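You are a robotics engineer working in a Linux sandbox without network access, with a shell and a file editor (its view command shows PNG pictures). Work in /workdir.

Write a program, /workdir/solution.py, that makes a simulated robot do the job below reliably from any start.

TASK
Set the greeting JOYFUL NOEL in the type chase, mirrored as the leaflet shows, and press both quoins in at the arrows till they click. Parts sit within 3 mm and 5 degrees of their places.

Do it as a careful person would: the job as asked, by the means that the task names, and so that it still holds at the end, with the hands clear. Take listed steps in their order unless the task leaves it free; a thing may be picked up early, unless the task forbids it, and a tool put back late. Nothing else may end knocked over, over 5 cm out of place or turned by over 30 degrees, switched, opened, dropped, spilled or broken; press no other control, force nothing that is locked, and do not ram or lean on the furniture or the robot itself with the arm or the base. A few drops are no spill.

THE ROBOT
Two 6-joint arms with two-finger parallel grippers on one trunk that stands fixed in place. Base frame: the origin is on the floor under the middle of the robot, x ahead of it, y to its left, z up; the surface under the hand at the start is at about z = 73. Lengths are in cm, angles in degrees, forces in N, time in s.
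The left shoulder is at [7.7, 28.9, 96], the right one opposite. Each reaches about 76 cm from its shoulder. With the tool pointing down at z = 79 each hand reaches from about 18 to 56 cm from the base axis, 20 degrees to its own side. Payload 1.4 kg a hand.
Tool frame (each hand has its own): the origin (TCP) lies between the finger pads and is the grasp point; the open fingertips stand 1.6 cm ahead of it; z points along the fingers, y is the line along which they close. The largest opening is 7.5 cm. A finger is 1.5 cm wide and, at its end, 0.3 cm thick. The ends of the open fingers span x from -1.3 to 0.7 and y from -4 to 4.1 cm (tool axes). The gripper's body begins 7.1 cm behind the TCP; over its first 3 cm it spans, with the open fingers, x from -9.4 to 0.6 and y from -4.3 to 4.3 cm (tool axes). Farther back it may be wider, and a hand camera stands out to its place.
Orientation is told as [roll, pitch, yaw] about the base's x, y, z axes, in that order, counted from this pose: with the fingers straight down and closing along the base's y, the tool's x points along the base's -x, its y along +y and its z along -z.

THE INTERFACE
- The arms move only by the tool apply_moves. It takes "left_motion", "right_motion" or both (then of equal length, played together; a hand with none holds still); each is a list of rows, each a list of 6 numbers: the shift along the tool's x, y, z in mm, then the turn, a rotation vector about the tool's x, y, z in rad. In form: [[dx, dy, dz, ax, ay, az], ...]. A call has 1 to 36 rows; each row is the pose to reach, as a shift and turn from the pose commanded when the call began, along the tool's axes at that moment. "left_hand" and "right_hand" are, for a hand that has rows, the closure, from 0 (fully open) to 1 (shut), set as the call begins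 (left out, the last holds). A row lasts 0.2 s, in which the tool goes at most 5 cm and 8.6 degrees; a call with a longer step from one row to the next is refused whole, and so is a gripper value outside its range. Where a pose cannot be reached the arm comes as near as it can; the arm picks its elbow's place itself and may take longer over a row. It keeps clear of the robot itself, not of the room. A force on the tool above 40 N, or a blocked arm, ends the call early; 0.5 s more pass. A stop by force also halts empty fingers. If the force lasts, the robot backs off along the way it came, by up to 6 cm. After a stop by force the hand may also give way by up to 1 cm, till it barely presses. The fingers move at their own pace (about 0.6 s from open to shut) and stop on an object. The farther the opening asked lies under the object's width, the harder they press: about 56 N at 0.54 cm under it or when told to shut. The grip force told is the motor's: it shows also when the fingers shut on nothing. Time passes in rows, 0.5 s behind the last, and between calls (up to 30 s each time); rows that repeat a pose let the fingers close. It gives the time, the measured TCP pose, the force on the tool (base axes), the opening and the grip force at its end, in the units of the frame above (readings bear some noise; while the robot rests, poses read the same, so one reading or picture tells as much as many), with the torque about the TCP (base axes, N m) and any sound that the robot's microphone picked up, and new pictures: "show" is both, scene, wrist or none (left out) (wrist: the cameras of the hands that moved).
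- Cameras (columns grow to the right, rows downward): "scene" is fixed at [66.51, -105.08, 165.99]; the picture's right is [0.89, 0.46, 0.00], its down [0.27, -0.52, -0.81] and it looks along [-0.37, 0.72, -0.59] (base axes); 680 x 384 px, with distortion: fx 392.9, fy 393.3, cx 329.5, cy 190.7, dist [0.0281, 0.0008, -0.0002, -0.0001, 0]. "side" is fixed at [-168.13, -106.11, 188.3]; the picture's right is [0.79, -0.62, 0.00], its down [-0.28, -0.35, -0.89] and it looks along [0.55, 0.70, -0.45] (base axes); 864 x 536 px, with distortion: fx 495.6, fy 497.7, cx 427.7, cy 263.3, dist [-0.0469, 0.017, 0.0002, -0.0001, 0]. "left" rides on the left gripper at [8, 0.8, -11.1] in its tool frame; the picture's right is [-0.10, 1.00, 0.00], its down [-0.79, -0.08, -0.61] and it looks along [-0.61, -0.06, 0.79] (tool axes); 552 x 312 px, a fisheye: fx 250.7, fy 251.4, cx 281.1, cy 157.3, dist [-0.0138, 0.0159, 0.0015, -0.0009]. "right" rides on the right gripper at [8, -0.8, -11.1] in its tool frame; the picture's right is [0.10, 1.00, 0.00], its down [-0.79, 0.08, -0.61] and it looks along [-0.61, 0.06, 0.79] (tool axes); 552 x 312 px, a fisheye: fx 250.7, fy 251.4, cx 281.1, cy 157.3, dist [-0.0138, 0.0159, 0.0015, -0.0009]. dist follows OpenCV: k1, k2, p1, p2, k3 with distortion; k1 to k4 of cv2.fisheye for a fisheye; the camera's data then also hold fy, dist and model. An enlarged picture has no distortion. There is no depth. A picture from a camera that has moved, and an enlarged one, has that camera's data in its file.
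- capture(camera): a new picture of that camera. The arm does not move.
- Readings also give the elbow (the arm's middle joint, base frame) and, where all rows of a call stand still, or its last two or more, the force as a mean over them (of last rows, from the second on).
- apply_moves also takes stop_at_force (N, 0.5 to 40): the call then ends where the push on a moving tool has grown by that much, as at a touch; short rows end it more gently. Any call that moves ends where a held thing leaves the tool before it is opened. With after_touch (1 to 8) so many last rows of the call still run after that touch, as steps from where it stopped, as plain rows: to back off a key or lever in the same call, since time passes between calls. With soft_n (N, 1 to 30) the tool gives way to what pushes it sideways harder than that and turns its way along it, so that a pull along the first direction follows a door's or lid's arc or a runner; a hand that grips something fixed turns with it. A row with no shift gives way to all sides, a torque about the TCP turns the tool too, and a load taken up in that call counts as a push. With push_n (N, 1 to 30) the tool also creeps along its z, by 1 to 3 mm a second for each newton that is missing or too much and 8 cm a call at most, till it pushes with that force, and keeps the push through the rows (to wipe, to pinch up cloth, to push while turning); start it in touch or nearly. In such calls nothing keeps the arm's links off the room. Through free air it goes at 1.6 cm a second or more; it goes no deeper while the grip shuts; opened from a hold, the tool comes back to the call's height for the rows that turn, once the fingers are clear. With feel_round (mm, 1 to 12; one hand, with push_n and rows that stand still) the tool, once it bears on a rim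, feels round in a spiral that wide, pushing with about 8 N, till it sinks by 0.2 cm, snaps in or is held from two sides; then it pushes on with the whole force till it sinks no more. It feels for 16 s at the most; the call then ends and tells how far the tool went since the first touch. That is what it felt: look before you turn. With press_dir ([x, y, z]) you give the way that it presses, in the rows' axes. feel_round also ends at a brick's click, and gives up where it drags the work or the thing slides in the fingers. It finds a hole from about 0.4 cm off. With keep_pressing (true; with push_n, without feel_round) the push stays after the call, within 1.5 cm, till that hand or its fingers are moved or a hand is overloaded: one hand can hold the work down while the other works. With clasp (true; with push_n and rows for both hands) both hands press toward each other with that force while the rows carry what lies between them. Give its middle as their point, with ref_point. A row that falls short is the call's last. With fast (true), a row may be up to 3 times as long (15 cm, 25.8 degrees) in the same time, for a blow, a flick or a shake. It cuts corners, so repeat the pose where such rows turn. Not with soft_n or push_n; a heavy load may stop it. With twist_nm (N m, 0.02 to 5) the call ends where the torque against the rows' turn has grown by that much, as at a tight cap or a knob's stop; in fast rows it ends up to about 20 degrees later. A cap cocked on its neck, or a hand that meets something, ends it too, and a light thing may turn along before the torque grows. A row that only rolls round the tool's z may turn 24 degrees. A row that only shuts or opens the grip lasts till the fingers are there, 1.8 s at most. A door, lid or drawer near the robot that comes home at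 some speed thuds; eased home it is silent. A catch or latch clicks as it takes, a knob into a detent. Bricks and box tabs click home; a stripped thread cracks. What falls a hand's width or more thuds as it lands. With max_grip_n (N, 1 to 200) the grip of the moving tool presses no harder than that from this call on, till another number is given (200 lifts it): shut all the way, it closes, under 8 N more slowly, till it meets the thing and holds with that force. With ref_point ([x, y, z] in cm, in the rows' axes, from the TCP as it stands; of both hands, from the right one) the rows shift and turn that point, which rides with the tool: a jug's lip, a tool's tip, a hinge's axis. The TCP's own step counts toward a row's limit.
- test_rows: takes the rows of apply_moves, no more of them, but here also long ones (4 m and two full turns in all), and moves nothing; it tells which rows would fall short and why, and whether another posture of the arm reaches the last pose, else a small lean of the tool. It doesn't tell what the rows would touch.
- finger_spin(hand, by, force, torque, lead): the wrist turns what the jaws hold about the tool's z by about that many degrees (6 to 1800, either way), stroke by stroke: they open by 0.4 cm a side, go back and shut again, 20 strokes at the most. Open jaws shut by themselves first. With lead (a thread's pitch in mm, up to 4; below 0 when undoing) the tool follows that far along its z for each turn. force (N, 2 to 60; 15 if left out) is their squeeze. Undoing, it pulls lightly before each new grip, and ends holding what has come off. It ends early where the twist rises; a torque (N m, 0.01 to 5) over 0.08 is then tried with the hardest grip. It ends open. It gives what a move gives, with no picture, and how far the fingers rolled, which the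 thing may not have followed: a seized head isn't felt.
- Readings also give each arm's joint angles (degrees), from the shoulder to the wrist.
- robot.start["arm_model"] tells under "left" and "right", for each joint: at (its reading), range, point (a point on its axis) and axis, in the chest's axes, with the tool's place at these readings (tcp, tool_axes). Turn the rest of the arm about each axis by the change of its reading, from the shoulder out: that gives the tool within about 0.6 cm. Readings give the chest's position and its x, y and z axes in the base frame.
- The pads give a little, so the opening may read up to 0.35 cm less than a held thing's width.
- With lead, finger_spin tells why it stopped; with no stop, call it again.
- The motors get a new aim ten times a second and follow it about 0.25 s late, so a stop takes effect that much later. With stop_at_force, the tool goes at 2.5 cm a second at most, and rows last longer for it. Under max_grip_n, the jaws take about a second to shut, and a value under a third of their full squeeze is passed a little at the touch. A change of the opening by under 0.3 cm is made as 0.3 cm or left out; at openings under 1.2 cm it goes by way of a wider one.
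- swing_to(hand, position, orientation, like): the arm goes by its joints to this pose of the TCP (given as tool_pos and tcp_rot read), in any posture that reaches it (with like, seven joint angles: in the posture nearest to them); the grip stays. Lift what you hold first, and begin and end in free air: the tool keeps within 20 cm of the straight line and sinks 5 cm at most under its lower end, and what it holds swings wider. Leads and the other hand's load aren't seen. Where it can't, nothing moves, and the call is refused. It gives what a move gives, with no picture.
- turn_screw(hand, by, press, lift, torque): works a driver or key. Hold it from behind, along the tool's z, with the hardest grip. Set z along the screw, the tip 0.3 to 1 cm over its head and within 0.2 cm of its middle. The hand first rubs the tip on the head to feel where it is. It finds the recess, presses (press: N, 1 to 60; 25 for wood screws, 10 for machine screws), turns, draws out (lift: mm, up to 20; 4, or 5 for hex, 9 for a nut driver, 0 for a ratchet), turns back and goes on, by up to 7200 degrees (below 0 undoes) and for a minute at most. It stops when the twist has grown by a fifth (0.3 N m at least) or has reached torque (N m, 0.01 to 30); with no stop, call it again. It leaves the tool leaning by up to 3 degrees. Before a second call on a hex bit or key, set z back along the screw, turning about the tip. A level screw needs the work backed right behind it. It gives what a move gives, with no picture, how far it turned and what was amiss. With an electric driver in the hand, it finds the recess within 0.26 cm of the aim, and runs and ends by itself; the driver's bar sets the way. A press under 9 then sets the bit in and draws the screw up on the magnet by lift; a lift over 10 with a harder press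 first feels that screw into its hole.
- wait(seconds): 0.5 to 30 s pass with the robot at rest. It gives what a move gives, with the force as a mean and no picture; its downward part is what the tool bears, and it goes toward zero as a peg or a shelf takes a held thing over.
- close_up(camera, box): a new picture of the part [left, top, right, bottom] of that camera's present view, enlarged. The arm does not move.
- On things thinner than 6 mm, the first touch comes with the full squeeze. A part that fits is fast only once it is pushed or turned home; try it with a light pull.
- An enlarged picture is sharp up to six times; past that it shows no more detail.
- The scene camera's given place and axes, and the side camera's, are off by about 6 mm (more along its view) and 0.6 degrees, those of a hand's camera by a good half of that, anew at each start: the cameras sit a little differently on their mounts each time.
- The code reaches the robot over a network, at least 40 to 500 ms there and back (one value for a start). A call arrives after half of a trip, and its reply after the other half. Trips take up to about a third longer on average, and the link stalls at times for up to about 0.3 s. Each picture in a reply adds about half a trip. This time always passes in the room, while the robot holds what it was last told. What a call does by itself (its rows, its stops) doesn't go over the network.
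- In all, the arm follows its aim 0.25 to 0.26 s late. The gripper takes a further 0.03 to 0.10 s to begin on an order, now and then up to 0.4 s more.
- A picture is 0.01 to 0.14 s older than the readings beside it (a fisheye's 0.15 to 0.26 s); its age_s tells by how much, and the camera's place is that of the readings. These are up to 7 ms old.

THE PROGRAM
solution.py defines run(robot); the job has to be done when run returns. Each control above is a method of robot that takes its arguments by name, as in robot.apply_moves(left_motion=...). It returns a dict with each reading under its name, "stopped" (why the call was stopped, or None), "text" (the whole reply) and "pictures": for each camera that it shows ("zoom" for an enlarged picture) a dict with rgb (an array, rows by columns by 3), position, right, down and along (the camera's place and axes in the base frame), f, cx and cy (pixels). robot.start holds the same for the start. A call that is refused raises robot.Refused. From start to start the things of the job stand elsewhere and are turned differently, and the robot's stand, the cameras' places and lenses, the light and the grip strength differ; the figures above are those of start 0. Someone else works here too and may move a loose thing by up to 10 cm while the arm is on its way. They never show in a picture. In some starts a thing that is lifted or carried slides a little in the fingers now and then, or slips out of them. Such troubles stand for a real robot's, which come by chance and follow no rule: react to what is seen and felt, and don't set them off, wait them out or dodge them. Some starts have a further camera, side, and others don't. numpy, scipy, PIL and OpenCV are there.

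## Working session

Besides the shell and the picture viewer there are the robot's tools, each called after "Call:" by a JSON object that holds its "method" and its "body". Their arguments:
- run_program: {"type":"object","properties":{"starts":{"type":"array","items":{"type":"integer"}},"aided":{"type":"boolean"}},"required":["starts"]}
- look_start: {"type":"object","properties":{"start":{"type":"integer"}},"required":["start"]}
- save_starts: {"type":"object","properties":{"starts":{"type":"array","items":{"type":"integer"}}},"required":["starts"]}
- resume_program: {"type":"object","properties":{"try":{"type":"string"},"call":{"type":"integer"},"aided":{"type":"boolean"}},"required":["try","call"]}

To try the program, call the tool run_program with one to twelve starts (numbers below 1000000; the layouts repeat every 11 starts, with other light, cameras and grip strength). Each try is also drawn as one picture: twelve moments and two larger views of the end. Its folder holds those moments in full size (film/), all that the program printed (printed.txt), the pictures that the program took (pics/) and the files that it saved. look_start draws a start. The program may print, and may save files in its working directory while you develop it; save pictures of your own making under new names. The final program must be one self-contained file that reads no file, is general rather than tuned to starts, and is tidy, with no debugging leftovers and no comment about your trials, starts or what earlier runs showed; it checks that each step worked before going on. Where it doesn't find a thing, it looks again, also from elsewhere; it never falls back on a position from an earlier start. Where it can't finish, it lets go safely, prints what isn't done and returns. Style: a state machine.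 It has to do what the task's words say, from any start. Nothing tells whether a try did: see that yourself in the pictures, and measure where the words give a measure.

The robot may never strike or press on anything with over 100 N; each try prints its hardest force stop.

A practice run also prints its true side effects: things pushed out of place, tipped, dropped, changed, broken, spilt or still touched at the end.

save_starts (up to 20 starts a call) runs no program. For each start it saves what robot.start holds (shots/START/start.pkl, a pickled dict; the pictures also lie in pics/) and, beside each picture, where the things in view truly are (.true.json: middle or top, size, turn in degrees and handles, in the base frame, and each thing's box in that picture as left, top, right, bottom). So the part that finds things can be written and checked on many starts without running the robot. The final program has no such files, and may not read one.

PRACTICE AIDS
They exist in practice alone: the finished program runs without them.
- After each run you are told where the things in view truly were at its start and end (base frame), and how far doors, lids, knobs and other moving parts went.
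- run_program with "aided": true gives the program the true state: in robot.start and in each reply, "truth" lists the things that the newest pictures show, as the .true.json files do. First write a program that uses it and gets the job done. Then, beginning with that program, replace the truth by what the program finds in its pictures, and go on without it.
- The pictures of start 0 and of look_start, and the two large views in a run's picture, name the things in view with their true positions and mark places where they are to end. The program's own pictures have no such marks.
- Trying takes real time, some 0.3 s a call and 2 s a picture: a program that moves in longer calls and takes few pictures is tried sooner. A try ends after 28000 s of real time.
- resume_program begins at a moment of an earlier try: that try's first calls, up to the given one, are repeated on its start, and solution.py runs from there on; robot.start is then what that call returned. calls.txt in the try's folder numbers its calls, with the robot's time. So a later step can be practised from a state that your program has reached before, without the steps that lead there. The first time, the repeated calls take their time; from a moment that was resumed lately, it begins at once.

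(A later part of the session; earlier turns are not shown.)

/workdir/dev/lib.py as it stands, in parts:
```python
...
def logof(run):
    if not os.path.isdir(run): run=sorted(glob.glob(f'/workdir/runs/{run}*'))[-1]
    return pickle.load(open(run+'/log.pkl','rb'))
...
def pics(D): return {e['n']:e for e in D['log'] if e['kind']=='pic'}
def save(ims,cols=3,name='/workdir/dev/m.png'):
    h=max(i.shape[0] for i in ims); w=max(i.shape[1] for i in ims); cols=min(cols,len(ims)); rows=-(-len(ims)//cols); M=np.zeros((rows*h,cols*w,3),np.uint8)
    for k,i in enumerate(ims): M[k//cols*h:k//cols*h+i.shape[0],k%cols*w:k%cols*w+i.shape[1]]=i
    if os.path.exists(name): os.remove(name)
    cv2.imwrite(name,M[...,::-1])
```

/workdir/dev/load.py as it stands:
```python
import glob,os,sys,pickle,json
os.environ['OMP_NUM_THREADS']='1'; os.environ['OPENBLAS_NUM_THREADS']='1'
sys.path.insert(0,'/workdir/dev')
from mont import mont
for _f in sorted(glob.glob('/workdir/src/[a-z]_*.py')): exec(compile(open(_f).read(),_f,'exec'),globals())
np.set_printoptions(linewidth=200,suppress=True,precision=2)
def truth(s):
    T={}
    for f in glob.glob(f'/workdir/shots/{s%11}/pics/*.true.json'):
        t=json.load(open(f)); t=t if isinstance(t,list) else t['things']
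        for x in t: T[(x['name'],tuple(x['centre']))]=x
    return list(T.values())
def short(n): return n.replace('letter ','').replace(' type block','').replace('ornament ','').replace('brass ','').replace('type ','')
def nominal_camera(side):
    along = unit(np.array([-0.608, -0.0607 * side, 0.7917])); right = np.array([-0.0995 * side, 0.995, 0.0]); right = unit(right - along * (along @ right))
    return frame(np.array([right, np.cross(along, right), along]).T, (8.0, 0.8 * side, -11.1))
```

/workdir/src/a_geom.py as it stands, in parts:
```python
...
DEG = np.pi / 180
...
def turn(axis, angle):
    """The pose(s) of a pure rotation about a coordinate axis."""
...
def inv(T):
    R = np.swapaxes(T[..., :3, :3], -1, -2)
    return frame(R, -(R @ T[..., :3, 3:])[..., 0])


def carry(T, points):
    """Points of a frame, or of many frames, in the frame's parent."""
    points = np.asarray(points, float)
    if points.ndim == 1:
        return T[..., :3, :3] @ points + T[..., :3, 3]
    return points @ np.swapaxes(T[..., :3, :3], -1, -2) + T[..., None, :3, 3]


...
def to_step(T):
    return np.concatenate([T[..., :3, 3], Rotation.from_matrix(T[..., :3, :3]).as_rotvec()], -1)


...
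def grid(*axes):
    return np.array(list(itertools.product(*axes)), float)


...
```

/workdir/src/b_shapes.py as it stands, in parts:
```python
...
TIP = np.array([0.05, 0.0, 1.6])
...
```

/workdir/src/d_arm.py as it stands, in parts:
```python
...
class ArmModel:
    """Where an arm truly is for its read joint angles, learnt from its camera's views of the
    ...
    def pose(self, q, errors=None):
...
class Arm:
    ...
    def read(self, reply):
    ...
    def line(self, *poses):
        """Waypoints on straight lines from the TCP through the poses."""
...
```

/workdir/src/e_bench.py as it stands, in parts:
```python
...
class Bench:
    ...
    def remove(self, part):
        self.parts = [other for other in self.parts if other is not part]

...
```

```bash
cd /workdir && cat > dev/mv.py <<'EOF'
# mv.py RUN t0 t1 [state]: list logged moves
exec(open('/workdir/dev/lib.py').read())
D=logof(sys.argv[1])
def att(T): return '(%.2f,%.2f,%.2f y%.0f p%.0f r%.0f)' % (*carry(T, TIP), np.degrees(np.arctan2(-T[0, 1], T[1, 1])), np.degrees(np.arctan2(-T[2, 0], -T[2, 2])), np.degrees(np.arcsin(T[2, 1])))
for e in D['log']:
    if e['kind']=='move' and float(sys.argv[2])<=e['t']<=float(sys.argv[3]) and (len(sys.argv)<5 or e['state']==sys.argv[4]):
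        print('%.0f'%e['t'],e['state'],e['arm'][0],len(e['aims']),att(e['tcp']),'w%.2f'%e['opening'],e['force'],((e['aims'][-1]-e['q'])/DEG).round(1),'SNAP' if 'heard' in e['text'] else '')
EOF
python dev/mv.py 025_start15 1031 1050; python dev/mv.py 025_start15 1174 1209 press; grep -n "SOUND" runs/025_start1[235]/trace.txt;  python - <<'EOF'
exec(open('/workdir/dev/lib.py').read())
for r in glob.glob('runs/02[45]_*'):
    print(r,[(round(e['t']),e['force'][2]) for e in logof(r)['log'] if e['kind']=='move' and 'heard' in e['text']])
EOF
```

```text
1031 check r 16 (-6.15,-4.70,12.72 y0 p25 r0) w7.51 [-0.5, -0.8, -0.1] [ 0.4 -0.1 -0.8  0.4  0.4  0.5] 
1034 press r 8 (-3.49,-7.95,5.48 y-30 p5 r-0) w0.00 [-3.0, -0.3, -0.2] [-0.1  0.2 -0.4  0.5 -0.5  0.3] 
1036 press r 4 (-3.59,-7.96,3.86 y-30 p5 r-0) w0.00 [-1.1, 0.0, 0.0] [-0.1  0.3  0.4 -0.7 -0.5  0.2] 
1037 press r 4 (-3.43,-7.74,3.10 y-30 p5 r0) w0.00 [-5.4, -2.4, 2.7] [-0.2  0.5  0.7 -0.6 -0.2  0. ] 
1039 press r 6 (-3.48,-7.52,2.69 y-30 p5 r0) w0.00 [-2.9, 0.1, 10.7] [-0.   4.1  1.6 -0.2  1.9 -0.2] 
1041 press r 6 (-3.47,-7.48,2.48 y-30 p5 r0) w0.00 [0.8, 0.7, 16.6] [-0.   5.9  3.3 -0.9  2.8 -0.4] 
1043 press r 6 (-3.54,-7.46,2.22 y-30 p5 r-0) w0.00 [-0.2, 0.1, 23.6] [-0.1  7.9  4.4 -1.3  3.4 -0.4] 
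1044 press r 6 (-3.71,-7.61,1.79 y-30 p5 r-0) w0.00 [-0.4, 0.3, 28.1] [-0.  10.2  4.8 -1.2  4.3 -0.4] 
1046 press r 6 (-3.81,-7.66,1.35 y-30 p5 r-1) w0.00 [0.8, 1.3, 32.0] [-0.  11.4  5.4 -1.2  4.9 -0.5] 
1048 press r 5 (-3.39,-7.48,3.03 y-30 p5 r0) w0.00 [5.3, 1.7, 6.3] [ 0.1  1.7  0.6 -1.1  0.3  0.2] 
1177 press r 8 (-3.64,-7.82,5.75 y-30 p5 r-0) w0.00 [-1.7, -1.4, -0.9] [-0.2  0.6 -0.5  0.2 -0.2  0.1] 
1178 press r 4 (-3.35,-7.77,3.95 y-30 p5 r-0) w0.00 [-0.6, -0.1, 0.7] [-0.2 -0.2  1.6 -1.  -0.2  0. ] 
1179 press r 2 (-3.54,-7.81,3.74 y-30 p5 r-0) w0.00 [2.3, 0.8, -1.2] [-0.2 -0.9  1.  -0.6 -0.2 -0.1] 
1181 press r 6 (-3.60,-7.74,3.12 y-30 p5 r0) w0.00 [2.0, 1.1, 0.1] [-0.2  0.6  0.5 -0.6  0.2 -0.1] 
1183 press r 6 (-3.58,-7.49,2.73 y-30 p5 r1) w0.00 [1.5, 0.6, 10.8] [-0.1  3.8  2.3 -0.5  1.8 -0.2] 
1184 press r 6 (-3.59,-7.46,2.46 y-30 p5 r1) w0.00 [1.3, 1.9, 17.7] [-0.1  6.1  2.8 -0.2  2.7 -0.3] 
1186 press r 6 (-3.58,-7.54,2.25 y-30 p5 r0) w0.00 [-1.6, -0.5, 23.2] [ 0.   8.   4.3 -0.9  3.7 -0.3] 
1188 press r 6 (-3.83,-7.61,1.73 y-30 p5 r-0) w0.00 [2.3, 1.1, 29.7] [-0.   9.8  5.3 -1.3  4.5 -0.3] 
1190 press r 6 (-3.94,-7.63,1.33 y-30 p5 r-0) w0.00 [0.4, 1.9, 32.5] [-0.  11.1  5.8 -1.3  5.2 -0.3] 
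1192 press r 5 (-3.59,-7.43,3.00 y-30 p5 r1) w0.00 [-1.9, -1.3, 4.3] [ 0.2  2.   0.2 -0.7  0.7  0.3] 
1194 press r 7 (-3.80,-7.56,5.73 y-30 p5 r1) w0.00 [-0.2, 0.7, -0.1] [-0.2 -0.4 -0.6  0.4 -0.1 -0.2] 
1199 press r 8 (-3.56,-7.97,5.56 y-30 p5 r-0) w0.00 [2.5, 1.3, 0.3] [-0.2  0.5 -0.6  0.6 -0.3  0.4] 
1200 press r 4 (-3.54,-7.92,3.78 y-30 p5 r-0) w0.00 [0.5, 0.5, -0.5] [-0.2  0.3  0.4 -0.3 -0.3  0.2] 
1202 press r 4 (-3.55,-7.96,3.16 y-30 p5 r-0) w0.00 [0.3, 0.8, 2.7] [-0.1  0.6  0.6 -0.9 -0.1  0.3] 
1203 press r 6 (-3.69,-7.76,2.75 y-30 p5 r-0) w0.00 [-3.9, -0.4, 11.5] [-0.1  4.2  1.5 -0.4  1.7 -0.3] 
1205 press r 6 (-3.69,-7.77,2.48 y-30 p5 r-0) w0.00 [-2.3, -1.7, 18.0] [-0.1  6.2  2.7 -0.6  2.5 -0.3] SNAP
1207 press r 5 (-3.65,-7.74,3.09 y-30 p5 r0) w0.00 [2.2, 0.0, 1.7] [ 0.1  0.8 -0.1 -0.4  0.3  0. ] 
1209 press r 6 (-3.73,-7.79,6.07 y-30 p5 r-0) w0.00 [-0.2, -1.0, -0.4] [ 0.1 -0.6  0.2 -0.3  0.   0.1] 
runs/025_start12/trace.txt:154:   SOUND ['heard: snap']
runs/025_start12/trace.txt:323:   SOUND ['heard: snap']
runs/025_start13/trace.txt:182:   SOUND ['heard: snap']
runs/025_start13/trace.txt:371:   SOUND ['heard: snap']
runs/025_start15/trace.txt:137:   SOUND ['heard: snap']
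runs/025_start15/trace.txt:373:   SOUND ['heard: snap']
runs/024_start5 [(578, 18.5), (947, 17.6)]
runs/025_start12 [(663, 19.0), (1196, 18.7)]
runs/025_start15 [(526, 17.4), (1205, 18.0)]
runs/025_start14 []
runs/025_start13 [(868, 25.2), (1334, 18.0)]
runs/024_start0 []
```

```bash
cd /workdir && cat > dev/pr.py <<'EOF'
exec(open('/workdir/dev/lib.py').read())
def att(T): return 'y%.0f p%.0f r%.0f' % (np.degrees(np.arctan2(-T[0, 1], T[1, 1])), np.degrees(np.arctan2(-T[2, 0], -T[2, 2])), np.degrees(np.arcsin(T[2, 1])))
for r in sorted(sum([glob.glob(f'runs/{a}*') for a in sys.argv[1:]],[])):
    L=[e for e in logof(r)['log'] if e['kind']=='move']
    for st,g in itertools.groupby(L,key=lambda e:e['state']):
        g=list(g)
        if st=='press' and max(e['force'][2] for e in g)>9:
            k=next(i for i,e in enumerate(g) if e['force'][2]>8); tip=lambda e:carry(e['tcp'],TIP)
            print(r[5:],'%.0f'%g[0]['t'],g[k]['arm'][0],att(g[k]['tcp']),tip(g[k-2]),tip(g[k-1]),tip(g[k]),tip(g[-2]),[e['force'] for e in g if 'heard' in e['text']])
EOF
python dev/pr.py 024 025
```

```text
024_start5 571 r y30 p20 r1 [ 4.16 -7.38  4.  ] [ 4.26 -7.32  3.4 ] [ 4.04 -7.13  3.01] [ 4.07 -7.19  3.33] [[0.5, 0.6, 18.5]]
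024_start5 941 r y90 p0 r0 [-3.83 -7.63  3.42] [-3.81 -7.69  3.16] [-3.9  -7.63  2.91] [-3.9  -7.65  3.14] [[-0.1, -1.2, 17.6]]
025_start12 655 r y-0 p25 r0 [ 4.1  -7.77  4.05] [ 4.21 -7.94  3.47] [ 3.92 -7.94  3.1 ] [ 4.01 -7.78  3.41] [[-1.7, -0.3, 19.0]]
025_start12 1164 r y-30 p10 r1 [-3.49 -7.88  3.7 ] [-3.34 -7.8   3.31] [-3.54 -7.57  2.97] [-3.59 -7.34  3.29] []
025_start12 1188 r y0 p10 r0 [-3.46 -7.87  3.84] [-3.46 -7.84  3.33] [-3.71 -7.82  3.07] [-3.51 -7.71  3.28] [[-0.6, -0.6, 18.7]]
025_start13 841 r y30 p24 r0 [ 4.13 -7.42  4.51] [ 4.11 -7.44  3.46] [ 3.85 -7.45  3.07] [ 4.16 -7.14  3.34] []
025_start13 860 r y-0 p26 r0 [ 4.27 -7.93  3.9 ] [ 4.48 -7.68  3.41] [ 4.44 -7.78  3.08] [ 4.39 -7.7   3.26] [[0.1, -0.3, 25.2]]
025_start13 1328 r y0 p10 r-0 [-3.4  -7.88  4.02] [-3.34 -7.68  3.29] [-3.57 -7.76  3.05] [-3.36 -7.78  3.13] [[-0.3, 0.5, 18.0]]
025_start15 519 r y0 p25 r0 [ 4.13 -7.51  4.06] [ 4.43 -7.69  3.38] [ 4.18 -7.4   2.85] [ 4.29 -7.63  3.25] [[-0.3, -0.9, 17.4]]
025_start15 1034 r y-30 p5 r0 [-3.59 -7.96  3.86] [-3.43 -7.74  3.1 ] [-3.48 -7.52  2.69] [-3.39 -7.48  3.03] []
025_start15 1055 r y-30 p5 r-0 [-3.5  -7.97  3.9 ] [-3.49 -7.85  3.13] [-3.56 -7.67  2.78] [-3.57 -7.5   3.07] []
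025_start15 1076 r y-30 p5 r-0 [-3.62 -7.79  3.78] [-3.44 -7.94  3.13] [-3.54 -7.79  2.73] [-3.49 -7.45  3.04] []
025_start15 1097 r y-30 p5 r-0 [-3.56 -7.9   3.94] [-3.61 -7.88  3.18] [-3.73 -7.56  2.78] [-3.65 -7.61  3.02] []
025_start15 1118 r y-30 p5 r-0 [-3.53 -8.02  3.97] [-3.51 -7.78  3.17] [-3.63 -7.69  2.73] [-3.54 -7.46  3.  ] []
025_start15 1177 r y-30 p5 r1 [-3.54 -7.81  3.74] [-3.6  -7.74  3.12] [-3.58 -7.49  2.73] [-3.59 -7.43  3.  ] []
025_start15 1199 r y-30 p5 r-0 [-3.54 -7.92  3.78] [-3.55 -7.96  3.16] [-3.69 -7.76  2.75] [-3.65 -7.74  3.09] [[-2.3, -1.7, 18.0]]
```

```bash
cd /workdir && cat > dev/r1.py <<'EOF'
exec(open('/workdir/dev/lib.py').read())
import matplotlib; matplotlib.use('Agg'); import matplotlib.pyplot as plt
runs=sorted(sum([glob.glob(f'runs/{a}*') for a in sys.argv[1:]],[]))
fig,ax=plt.subplots(3,len(runs),figsize=(4*len(runs),9),squeeze=False)
for c,r in enumerate(runs):
    D=logof(r)
    for name,col in (('left','r'),('right','b')):
        a=D['arms'][name]; m=ArmModel(a['base']); m.errors=a['errors']; R=[]
        for q,tcp,W in a['sights']:
            d=to_step(m.pose(q)@inv(tcp)); s=np.sqrt(np.diag(np.linalg.inv(W)))
            ax_y=turn(Z,q[0])[:3,:3]; w=d[3:]@ax_y
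            R.append([*(q/DEG),*(w/DEG),s[3:].max()/DEG,*d[:3]*10])
        R=np.array(R); ok=R[:,9]<.45; R=R[ok]
        ax[0,c].scatter(180-R[:,1:4].sum(1),R[:,7],c=col,s=12); ax[1,c].scatter(R[:,4],R[:,6],c=col,s=12); ax[2,c].scatter(R[:,5],R[:,8],c=col,s=12)
    ax[0,c].set_title(r[5:]); 
    for k,l in enumerate(('pitch res vs outward pitch','roll res vs q5','yaw res vs q6')): ax[k,c].set_xlabel(l); ax[k,c].grid(); ax[k,c].set_ylim(-2,2)
plt.tight_layout(); os.remove('dev/m.png'); plt.savefig('dev/m.png',dpi=75)
EOF
python dev/r1.py 024_start5 025
```

```text
Traceback (most recent call last):
  File "/workdir/dev/r1.py", line 2, in <module>
    import matplotlib; matplotlib.use('Agg'); import matplotlib.pyplot as plt
    ^^^^^^^^^^^^^^^^^
ModuleNotFoundError: No module named 'matplotlib'
```

View /workdir/dev/m.png

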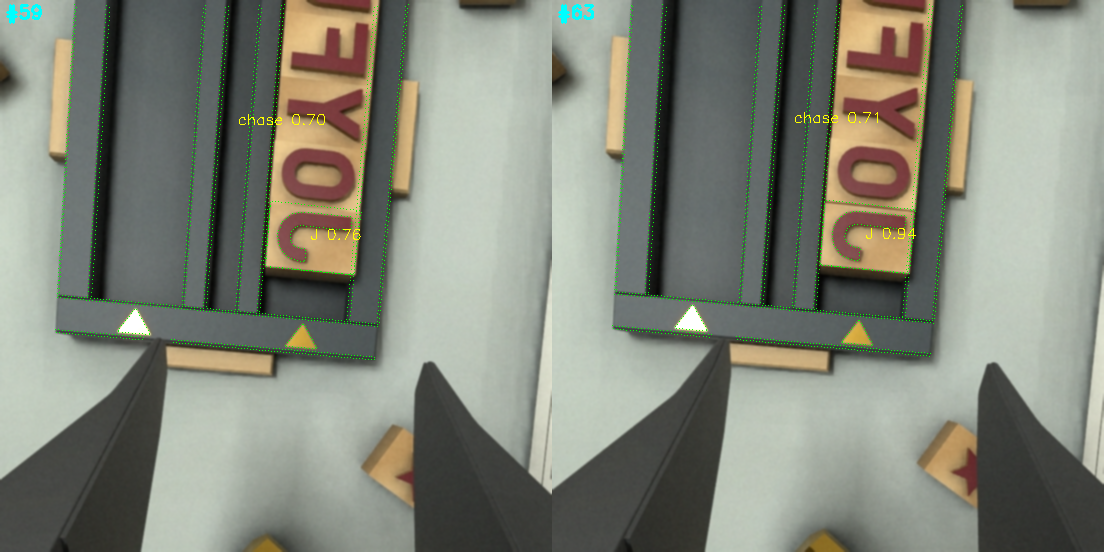

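```bash
cd /workdir && cat >> dev/lib.py <<'EOF'
def scatter(sets,title,xl,yl,size=(330,230)):
    im=np.full((size[1],size[0],3),255,np.uint8); f=lambda x,y:(int((x-xl[0])/(xl[1]-xl[0])*size[0]),int((yl[1]-np.clip(y,*yl))/(yl[1]-yl[0])*(size[1]-1)))
    for y in np.linspace(*yl,5): cv2.line(im,f(xl[0],y),f(xl[1],y),(200,200,200))
    cv2.line(im,f(0,yl[0]),f(0,yl[1]),(200,200,200)); cv2.rectangle(im,(0,0),size,(0,0,0))
    for xs,ys,col in sets:
        for x,y in zip(xs,ys): cv2.circle(im,f(x,y),3,col,-1)
    cv2.putText(im,title+' x%s y%s'%(xl,yl),(3,12),0,.38,(0,0,0)); return im
EOF
cat > dev/r1.py <<'EOF'
exec(open('/workdir/dev/lib.py').read())
runs=sorted(sum([glob.glob(f'runs/{a}*') for a in sys.argv[1:]],[])); ims=[[],[],[]]
for c,r in enumerate(runs):
    D=logof(r); S=[[],[],[]]
    for name,col in (('left',(255,0,0)),('right',(0,0,255))):
        a=D['arms'][name]; m=ArmModel(a['base']); m.errors=a['errors']; R=[]
        for q,tcp,W in a['sights']:
            d=to_step(m.pose(q)@inv(tcp)); s=np.sqrt(np.diag(np.linalg.inv(W)))
            ax_y=turn(Z,q[0])[:3,:3]; w=d[3:]@ax_y
            R.append([*(q/DEG),*(w/DEG),s[3:].max()/DEG,*d[:3]*10])
        R=np.array(R); R=R[R[:,9]<.45]
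        S[0].append((180-R[:,1:4].sum(1),R[:,7],col)); S[1].append((R[:,4],R[:,6],col)); S[2].append((R[:,5],R[:,8],col))
    for k,l in enumerate(('pitch','roll/q5','yaw/q6')): ims[k].append(scatter(S[k],r[14:]+' '+l,[(-40,70),(-70,70),(-110,110)][k],(-2,2)))
save(sum(ims,[]),len(runs))
EOF
python dev/r1.py 024_start5 025
```

```text
(no output)
```

View /workdir/dev/m.png

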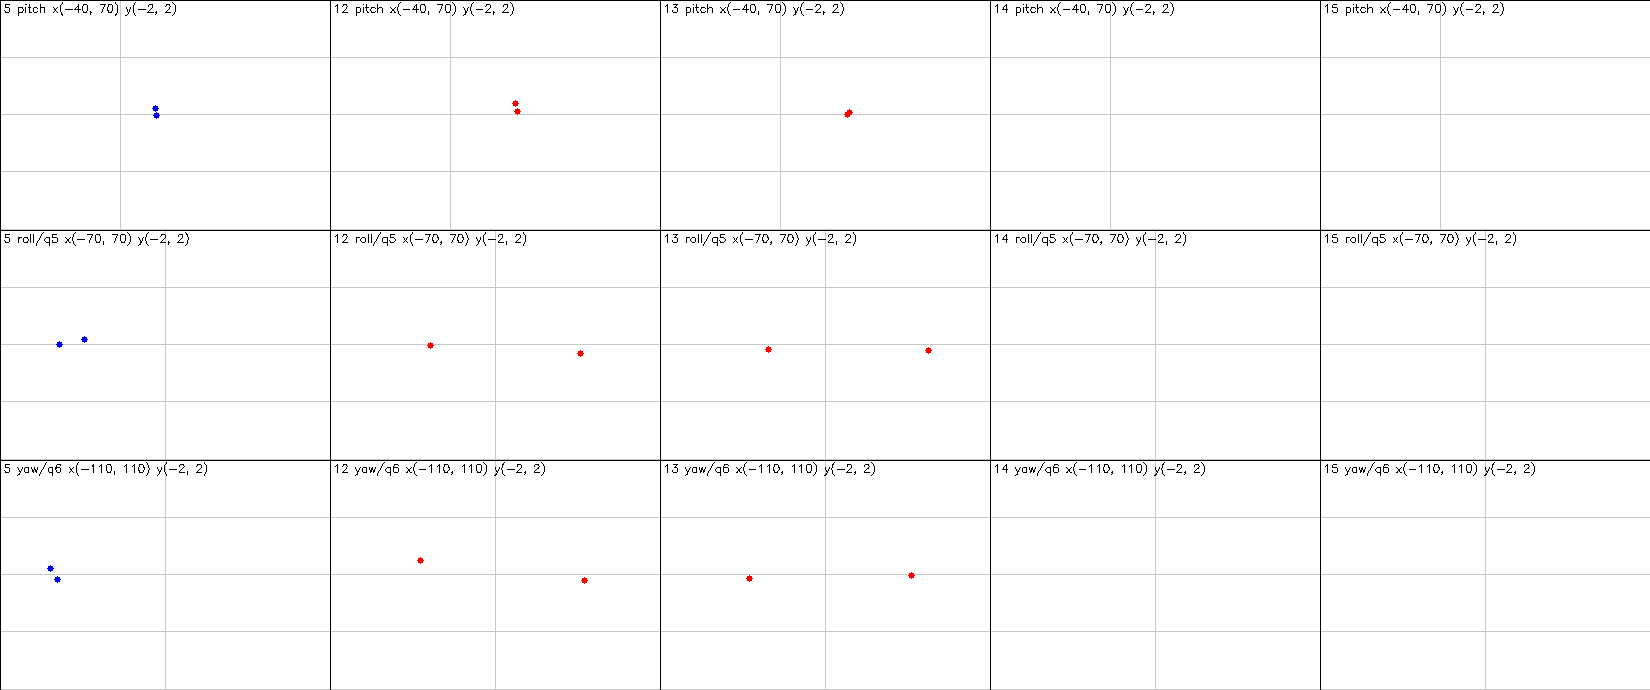

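```bash
cd /workdir; wc -l src/*.py; cat src/g_job.py
```

```text
  166 src/a_geom.py
  195 src/b_shapes.py
    3 src/build.py
  479 src/c_vision.py
  206 src/d_arm.py
  162 src/e_bench.py
  265 src/f_plan.py
  411 src/g_job.py
  100 src/hooks.py
 1987 total

# ------------------------------------------------------------------------------------- the job

FIRST_GUESS = shift(55, 0, 74)
PARKED = np.array([55, 15, 85, 65, 0, 0]) * DEG
SET_DOUBT = (0.05, 1, 0.5, 0.1, 0.1, 0.03)
PRESS_FORCES = (12, 19, 26, 33, 38)
MOST_PICKS, MOST_POKES = 12, 5

# Where to look for parts on the left of the bench: x, y, bearing and slant of the line of sight.
SURVEY = [(-13, 6, 0, 32), (-12, 26, 10, 32), (-8, 33, -80, 32), (6, 28, -20, 32), (10, 14, -30, 32),
          (-12, 18, -70, 32)]
SEARCH = [(x, y, bearing, 48) for bearing in (0, -80, 80, 180) for x in (-17, -4, 9, -28)
          for y in (0, 14, 28, 42)]


class Eyes:
    """Moves the arms from view to view, one at a time, and keeps the bench's record."""

    def __init__(self, robot):
        self.bench, self.active = Bench(), None
        self.arms = [Arm(robot, name, FIRST_GUESS) for name in ("left", "right")]

    def travel(self, arm, goal, opening=None, load=None):
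        if self.active not in (arm, None):
            self.park(self.active)
        self.active, arm.droop = arm, 0.5 * arm.droop
        width = max(arm.opening, opening or 0)
        arm.move(route(arm, goal, self.bench.obstacles(arm), width, load), opening=opening, pause=2)

    def park(self, arm):
        self.travel(arm, PARKED * (arm.side, 1, 1, 1, 1, 1))
        self.active = None

    def find_fingers(self, arm):
        for swing in (25, 0, 45, -20):
            self.travel(arm, np.array([swing * arm.side, 12, 122, 62, 0, 0]) * DEG, MAX_OPENING)
            view = View(arm.picture(arm.box_around(TIP, 88)), arm.read_mount, [])
            mount = locate_camera(view, arm.opening)
            if mount is not None:
                arm.mount = mount
                return True
        return False

    def find_chase(self, arm):
        for x, y in ((0, 0), (0, 12), (0, -12), (-12, 0), (-12, 20), (-12, -20), (8, 20), (8, -20)):
            goal = viewpoint(arm, np.array([x, y, 0]), self.bench.obstacles(arm), reach=34)[1]
            if goal is not None:
                self.travel(arm, goal)
                view = arm.look()
                chase = search_chase(view)
                if chase:
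                    arm.learn(view, chase)
                    return True
        return False

    def calibrate(self, arm):
        views = []
        for _ in range(9):
            qs, sights = viewpoints(arm, np.zeros(3), self.bench.obstacles(arm))
            qs = qs[(np.linalg.norm(sights, axis=1) > 20) & (unit(sights)[:, Z] < -0.6)]
            known = np.array([sight.q for sight in arm.model.sights] + [q for q, _ in views])
            novelty = np.linalg.norm((qs[:, None] - known) * (1, 1, 1, 1, 1, 0.5), axis=2).min(1)
            self.travel(arm, qs[np.abs(novelty - 0.5 * len(arm.model.sights)).argmin()], MAX_OPENING)
            view = arm.look()
            self.sight_chase(arm, view)
            views.append((arm.q, view))
            if len(arm.model.sights) >= 6:
                break
        for q, view in views:
            view.eye = arm.model.pose(q) @ arm.mount
            self.bench.update(view)
        return len(arm.model.sights) >= 4

    def sight_chase(self, arm, view, in_hand=()):
        """Lets the arm learn from the chase where enough of it shows; then the fit is returned."""
        bodies = self.bench.bodies() + list(in_hand)
        fits = [fit_chase(view, np.eye(4), bodies)]
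        if fits[0].score < 0.7 and fits[0].in_view > 0.4:
            fits.append(catch_chase(view, np.eye(4), bodies, 4 * DEG))
        chase = max(fits, key=lambda fit: fit.score)
        if chase.score > (0.55 if len(arm.model.sights) < 6 else 0.45) and chase.in_view > 0.25:
            eye = inv(chase.pose) @ view.eye
            arm.learn(view, chase)
            return eye

    def look_at(self, target, bearings, slant, reach, half=None):
        """A view of the target by the arm that has the best one; None if neither has any."""
        choices = [(*viewpoint(arm, target, self.bench.obstacles(arm), bearings, slant, reach), arm)
                   for arm in self.arms]
        _, goal, arm = min(choices, key=lambda choice: choice[0] + 1.5 * (choice[2] is not self.active))
        if goal is None:
            return None
        self.travel(arm, goal, MAX_OPENING)
        view = arm.look(arm.box_around(carry(inv(arm.tcp), target), half) if half else WIDE_BOX)
        self.sight_chase(arm, view)
        return view

    def scan(self, x, y, bearing, slant):
        view = self.look_at(np.array([x, y, 0.0]), [bearing * DEG], slant * DEG, 27)
        if view:
            self.bench.update(view)


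class Job(Eyes):
    """The state machine. Each state is a method that returns the next one."""

    def __init__(self, robot):
        super().__init__(robot)
        self.planner = Planner(self.arms, self.bench)
        self.slot = self.part = self.pick = self.hold = self.drop = None
        self.picks = self.pokes = self.setbacks = 0
        self.pressed = False
        self.places, self.clicks = [], 0

    def run(self):
        state = self.get_ready
        while state:
            try:
                state = state()
            except Interrupted:
                state = self.recover

    def get_ready(self):
        for arm in self.arms:
            arm.anchor(1.0)
            self.park(arm)
        for arm in list(self.arms):
            if self.find_fingers(arm) and self.find_chase(arm) and self.calibrate(arm):
                continue
            self.park(arm)
            self.arms.remove(arm)
        return self.survey if self.arms else self.finish

    def survey(self):
        for side in (-1, 1):
            for x, y, bearing, slant in SURVEY:
                self.scan(x, y * side, bearing * side, slant)
        self.plan_search()
        return self.search

    def plan_search(self, near=None):
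        self.places = [(x, y * side, bearing * side, slant) for x, y, bearing, slant in SEARCH
                       for side in (1, -1) if y or side > 0]
        if near is not None:
            self.places.sort(key=lambda place: np.hypot(*(near[:2] - place[:2])))
            self.places[:0] = [(*near[:2], bearing, slant)
                               for bearing, slant in ((0, 20), (80, 45), (-80, 45), (0, 50), (180, 45))]

    def search(self):
        """Looks from place after place till every part is accounted for."""
        while self.bench.missing() and self.places:
            self.scan(*self.places.pop(0))
        return self.choose

    def choose(self):
        slot = next((slot for slot in FORME if not self.bench.in_slot(slot)), None)
        if slot is None:
            return self.finish
        if slot is not self.slot:
            self.slot, self.picks, self.clicks = slot, 0, sum(arm.clicks for arm in self.arms)
        parts = self.bench.loose(slot.shape)
        if not parts or self.picks >= MOST_PICKS:
            return self.finish
        self.planner.aim(slot)
        self.pick = min(map(self.planner.best_pick, parts), key=lambda pick: pick.cost + pick.part.failures)
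        self.part = self.pick.part
        if not self.part.inspected and (self.part.shape is QUOIN or self.part.certainty < 0.6
                                        or self.pick.arm is None):
            return self.inspect
        return self.take if self.pick.arm else self.finish

    def inspect(self):
        """Takes a close look at the chosen part: at its letter, or along the quoin at its taper."""
        part, before = self.part, self.part.certainty
        way = part.pose[:3, Y] if part.shape is QUOIN else -part.pose[:3, Z]
        bearing = np.arctan2(way[Y], way[X])
        bearings = [bearing, bearing + np.pi] if part.shape is QUOIN else [bearing] if way[Z] > -0.7 else None
        view = self.look_at(part.pose[:3, 3], bearings, (40 if bearings else 20) * DEG, 21,
                            120 if part.shape is RULE else 70)
        part.inspected = True
        if view:
            part.certainty = 0.13
            self.bench.update(view)
        if part in self.bench.parts and part.certainty > 0.13 or not view:
            return self.choose
        return self.lost

    def lost(self):
        self.bench.remove(self.part)
        self.plan_search(self.part.pose[:3, 3])
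        self.picks += 1
        return self.search

    def take(self):
        arm, part, shape = self.pick.arm, self.part, self.part.shape
        expected = levelled(shape, part.pose)
        self.picks, self.setbacks = self.picks + 1, 0
        self.travel(arm, arm.model.joints(above(expected @ self.pick.grip)), MAX_OPENING)
        view = arm.look(arm.box_around(carry(inv(arm.tcp), part.pose[:3, 3]), 140 if shape is RULE else 100))
        fit = track(view, shape, expected, self.bench.bodies(part) + BARS)
        self.bench.update(view)
        if fit.score < GOOD_FIT or part not in self.bench.parts:
            return self.inspect
        part.pose = fit.pose
        tcp = levelled(shape, fit.pose, False) @ self.pick.grip
        if not self.planner.still_good(self.pick, tcp):
            return self.choose
        arm.settle(above(tcp, 2.5), 0.35, self.pick.opening)
        arm.settle(tcp)
        arm.grip(0)
        self.hold = self.pick.hold @ shift((inv(tcp) @ arm.tcp)[:3, 3] * (1, 0, 1))
        if not self.holding():
            part.failures += 1
            arm.shunned.append(arm.q)
            self.let_go(self.pick.opening)
            return self.inspect
        self.bench.remove(part)
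        arm.slide(shift(0, 0, HOVER) @ arm.tcp, pace=1.5)
        return self.carry

    def holding(self):
        return self.hold is not None and -0.45 < self.active.opening - grip_width(self.part.shape, self.hold) < 0.3

    def let_go(self, opening):
        arm, self.hold = self.active, None
        arm.grip(opening)
        arm.slide(above(arm.tcp), pace=1.5)

    def carry(self):
        """Brings the part over the place where it is to go, and sees how it sits in the fingers."""
        arm, shape = self.active, self.part.shape
        for _ in range(3):
            self.drop = self.planner.best_drop(arm, self.hold, self.setbacks < 2)
            if self.drop.pose is None or self.setbacks > 6:
                return self.finish
            load = carry(inv(self.hold), shape_points(shape))
            tcp = shift(0, 0, 3.3 - lowest_point(shape, self.drop.pose)) @ self.drop.pose @ self.hold
            self.travel(arm, arm.model.joints(tcp), load=load)
            if not self.holding():
                return self.recover
            before = self.hold
            self.see_hold()
            if self.drop.into_slot:
                view = arm.look(arm.box_around(load.mean(0), 120))
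                self.sight_chase(arm, view, [Body(shape.hull, arm.tcp @ inv(self.hold))])
            length, angle = distance(before, self.hold)
            if length < 0.5 and angle < 6 * DEG:
                break
        return self.insert if self.drop.into_slot else self.put_down

    def see_hold(self):
        arm, shape, seat = self.active, self.part.shape, inv(self.hold)
        view = arm.look(arm.box_around(seat[:3, 3], 120 if shape is RULE else 64))
        view.eye = arm.mount
        fit = fit_held(view, shape, seat)
        if fit.score > 1:
            self.hold = inv(fit.pose)

    def put_down(self):
        arm, part = self.active, self.part
        tcp = self.drop.pose @ self.hold
        arm.settle(shift(0, 0, 1.0) @ tcp, 0.3)
        arm.slide(shift(0, 0, -0.4) @ tcp, pace=0.6)
        arm.move([arm.q])
        part.pose, part.certainty = levelled(part.shape, arm.tcp @ inv(self.hold), True, 15 * DEG), 0.6
        self.bench.parts.append(part)
        self.let_go(min(grip_width(part.shape, self.hold) + 1.5, MAX_OPENING))
        return self.choose

    def insert(self):
        arm, part, shape = self.active, self.part, self.part.shape
        goal, bottom = self.drop.pose, lowest_point(shape, self.drop.pose)
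        for x, y, yaw in ((0, 0, 0), (0.22, 0, 0), (-0.22, 0, 0), (0, 0.25, 1), (0, -0.25, -1), (0.45, 0, 0),
                          (-0.45, 0, 0)):
            tcp = shift(x, y, 0) @ goal @ turn(Z, yaw * DEG) @ self.hold
            arm.settle(shift(0, 0, CHASE_TOP + 0.45 - bottom) @ tcp, 0.2)
            arm.slide(shift(0, 0, CHASE_TOP - 0.8 - bottom) @ tcp, pace=0.4)
            if carry(arm.tcp @ inv(self.hold), (0, 0, -shape.half[Z]))[Z] < max(CHASE_TOP - 0.4, bottom + 0.2):
                break
        else:
            arm.slide(shift(0, 0, 2) @ arm.tcp)
            self.setbacks += 1
            return self.carry
        arm.slide(shift(0, 0, -0.35) @ tcp, pace=0.4)
        arm.move([arm.q])
        part.pose, part.slot = shift(0, goal[Y, 3] - self.slot.pose[Y, 3], 0) @ self.slot.pose, self.slot
        self.pokes, self.pressed = 0, False
        self.bench.parts.append(part)
        self.let_go(grip_width(shape, self.hold) + RELEASE)
        return self.nudge if shape.name in LETTERS else self.check

    def nudge(self):
        """Pushes the newest block along its row against its neighbour, with shut fingertips."""
        part, self.pokes = self.part, self.pokes + 1
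        side = part.pose[Y, 3] - part.shape.half[X]
        _, arm, tcp = self.planner.best_poke(part, np.array([self.slot.pose[X, 3], side - 0.75, CHASE_TOP + 0.2]),
                                             (0, np.pi), (0, 2, 0))
        if arm is None:
            return self.finish
        self.travel(arm, arm.model.joints(above(tcp, 2.5)), 0)
        arm.settle(tcp)
        home = shift(0, 0.4 + self.slot.pose[Y, 3] - part.pose[Y, 3], 0) @ tcp
        pushing = arm.pushing(arm.model.joints(home), (0, 1.0 + 0.5 * self.pokes, 0)) + arm.droop
        arm.send(arm.aims_along(arm.line(home), 0.4) + [pushing] * 2)
        arm.slide(shift(0, -0.6, 0) @ home, shift(0, -0.6, 3) @ home)
        part.pose = self.slot.pose
        return self.check

    def press(self):
        """Presses on the middle of the part's top: a quoin harder and harder till it clicks."""
        part, self.pokes, self.pressed = self.part, self.pokes + 1, True
        forces = PRESS_FORCES if part.shape is QUOIN else (6,)
        top = carry(part.pose, UP * (part.shape.hull.middle + part.shape.hull.half))
        _, arm, tcp = self.planner.best_poke(part, top, np.arange(0, 360, 30) * DEG, (0, 0, -max(forces)))
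        if arm is None:
            return self.finish
        self.travel(arm, arm.model.joints(above(tcp, 2.5)), 0)
        arm.settle(above(tcp, 0.6), 0.2)
        arm.slide(above(tcp, -0.4), pace=0.4)
        touch = arm.q
        for force in forces:
            aim = arm.pushing(touch, (0, 0, -force)) + arm.droop
            arm.send(list(np.linspace(arm.aim, aim, 6)[1:]) + [aim])
            if self.locked():
                break
        arm.send(list(np.linspace(arm.aim, arm.q + arm.droop, 6)[1:]))
        arm.slide(above(arm.tcp, 3))
        return self.check

    def measure(self, view, part):
        """The pose of a part in the chase, whose walls fix its x; None if it doesn't show there."""
        fit = track(view, part.shape, part.pose, self.bench.bodies(part) + BARS, SET_DOUBT)
        ray = fit.pose[:3, 3] - view.eye[:3, 3]
        along = (part.slot.pose[X, 3] - fit.pose[X, 3]) / max(ray[X], 5)
        return shift(along * ray) @ fit.pose if fit.score > 0.3 else None

    def check(self):
        """Measures the newest part against its place, from the near side so that its height shows."""
        part, slot, shape = self.part, self.slot, self.part.shape
        if self.locked():
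            part.pose = slot.pose
            return self.choose
        view = self.look_at(slot.pose[:3, 3] * (0.8, 0.7, 1), [0.0], 45 * DEG, 24, 100)
        pose = view and self.measure(view, part)
        if pose is None:
            return self.reject
        part.pose, (_, short, proud), lean = pose, (pose - slot.pose)[:3, 3] * (1, -1, 1), lean_of(pose)
        self.note_check(pose)
        if self.pokes >= MOST_POKES:
            return self.reject
        if shape is QUOIN:
            return self.press if proud < 0.9 and lean < 15 * DEG else self.reject
        if proud > 0.25 or lean > 5 * DEG:
            return self.reject if self.pressed else self.press
        if short > 0.15 and shape is not RULE:
            return self.nudge
        part.pose = slot.pose
        return self.choose

    def reject(self):
        """Counts the newest part as loose again, so that it is taken out and set anew."""
        self.part.slot = None
        return self.inspect

    def locked(self):
        """Whether the newest part is a quoin that has clicked."""
        return self.slot.shape is QUOIN and sum(arm.clicks for arm in self.arms) > self.clicks

    def note_check(self, pose):
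        pass

    def recover(self):
        """Gets clear after a motion was cut short or a part left the fingers."""
        arm = self.active
        self.picks += not self.holding()
        self.setbacks += 1
        if self.hold is not None and not self.holding():
            self.part.pose, self.hold = arm.tcp @ inv(self.hold), None
            return self.lost
        if self.picks + self.setbacks > 2 * MOST_PICKS:
            return self.finish
        arm.shunned.append(arm.q)
        arm.move([raised(arm, arm.q, 3)], pace=1.5)
        if self.holding():
            return self.carry
        return self.check if self.part and self.part.slot else self.choose

    def finish(self):
        arm = self.active
        with contextlib.suppress(Interrupted):
            if self.holding():
                self.lower()
                self.let_go(min(arm.opening + 1, MAX_OPENING))
        with contextlib.suppress(Interrupted):
            if arm:
                self.park(arm)
        undone = [slot.shape.name for slot in FORME if not self.bench.in_slot(slot)]
        print("Not set: " + ", ".join(undone) if undone else "The forme is set and locked.")

    def lower(self):
        """Brings the held part straight down to whatever lies under it."""
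        arm = self.active
        tcps = shift(np.outer(np.arange(0, 30, 0.2), -UP)) @ arm.tcp
        load = carry(inv(self.hold), shape_points(self.part.shape))
        free = clearance(tcps, arm.opening, self.bench.obstacles(arm), load) > 0
        arm.slide(tcps[np.argmin(free & (joint_room(arm.model.joints(tcps)) > 0))])


def run(robot):
    Job(robot).run()
```

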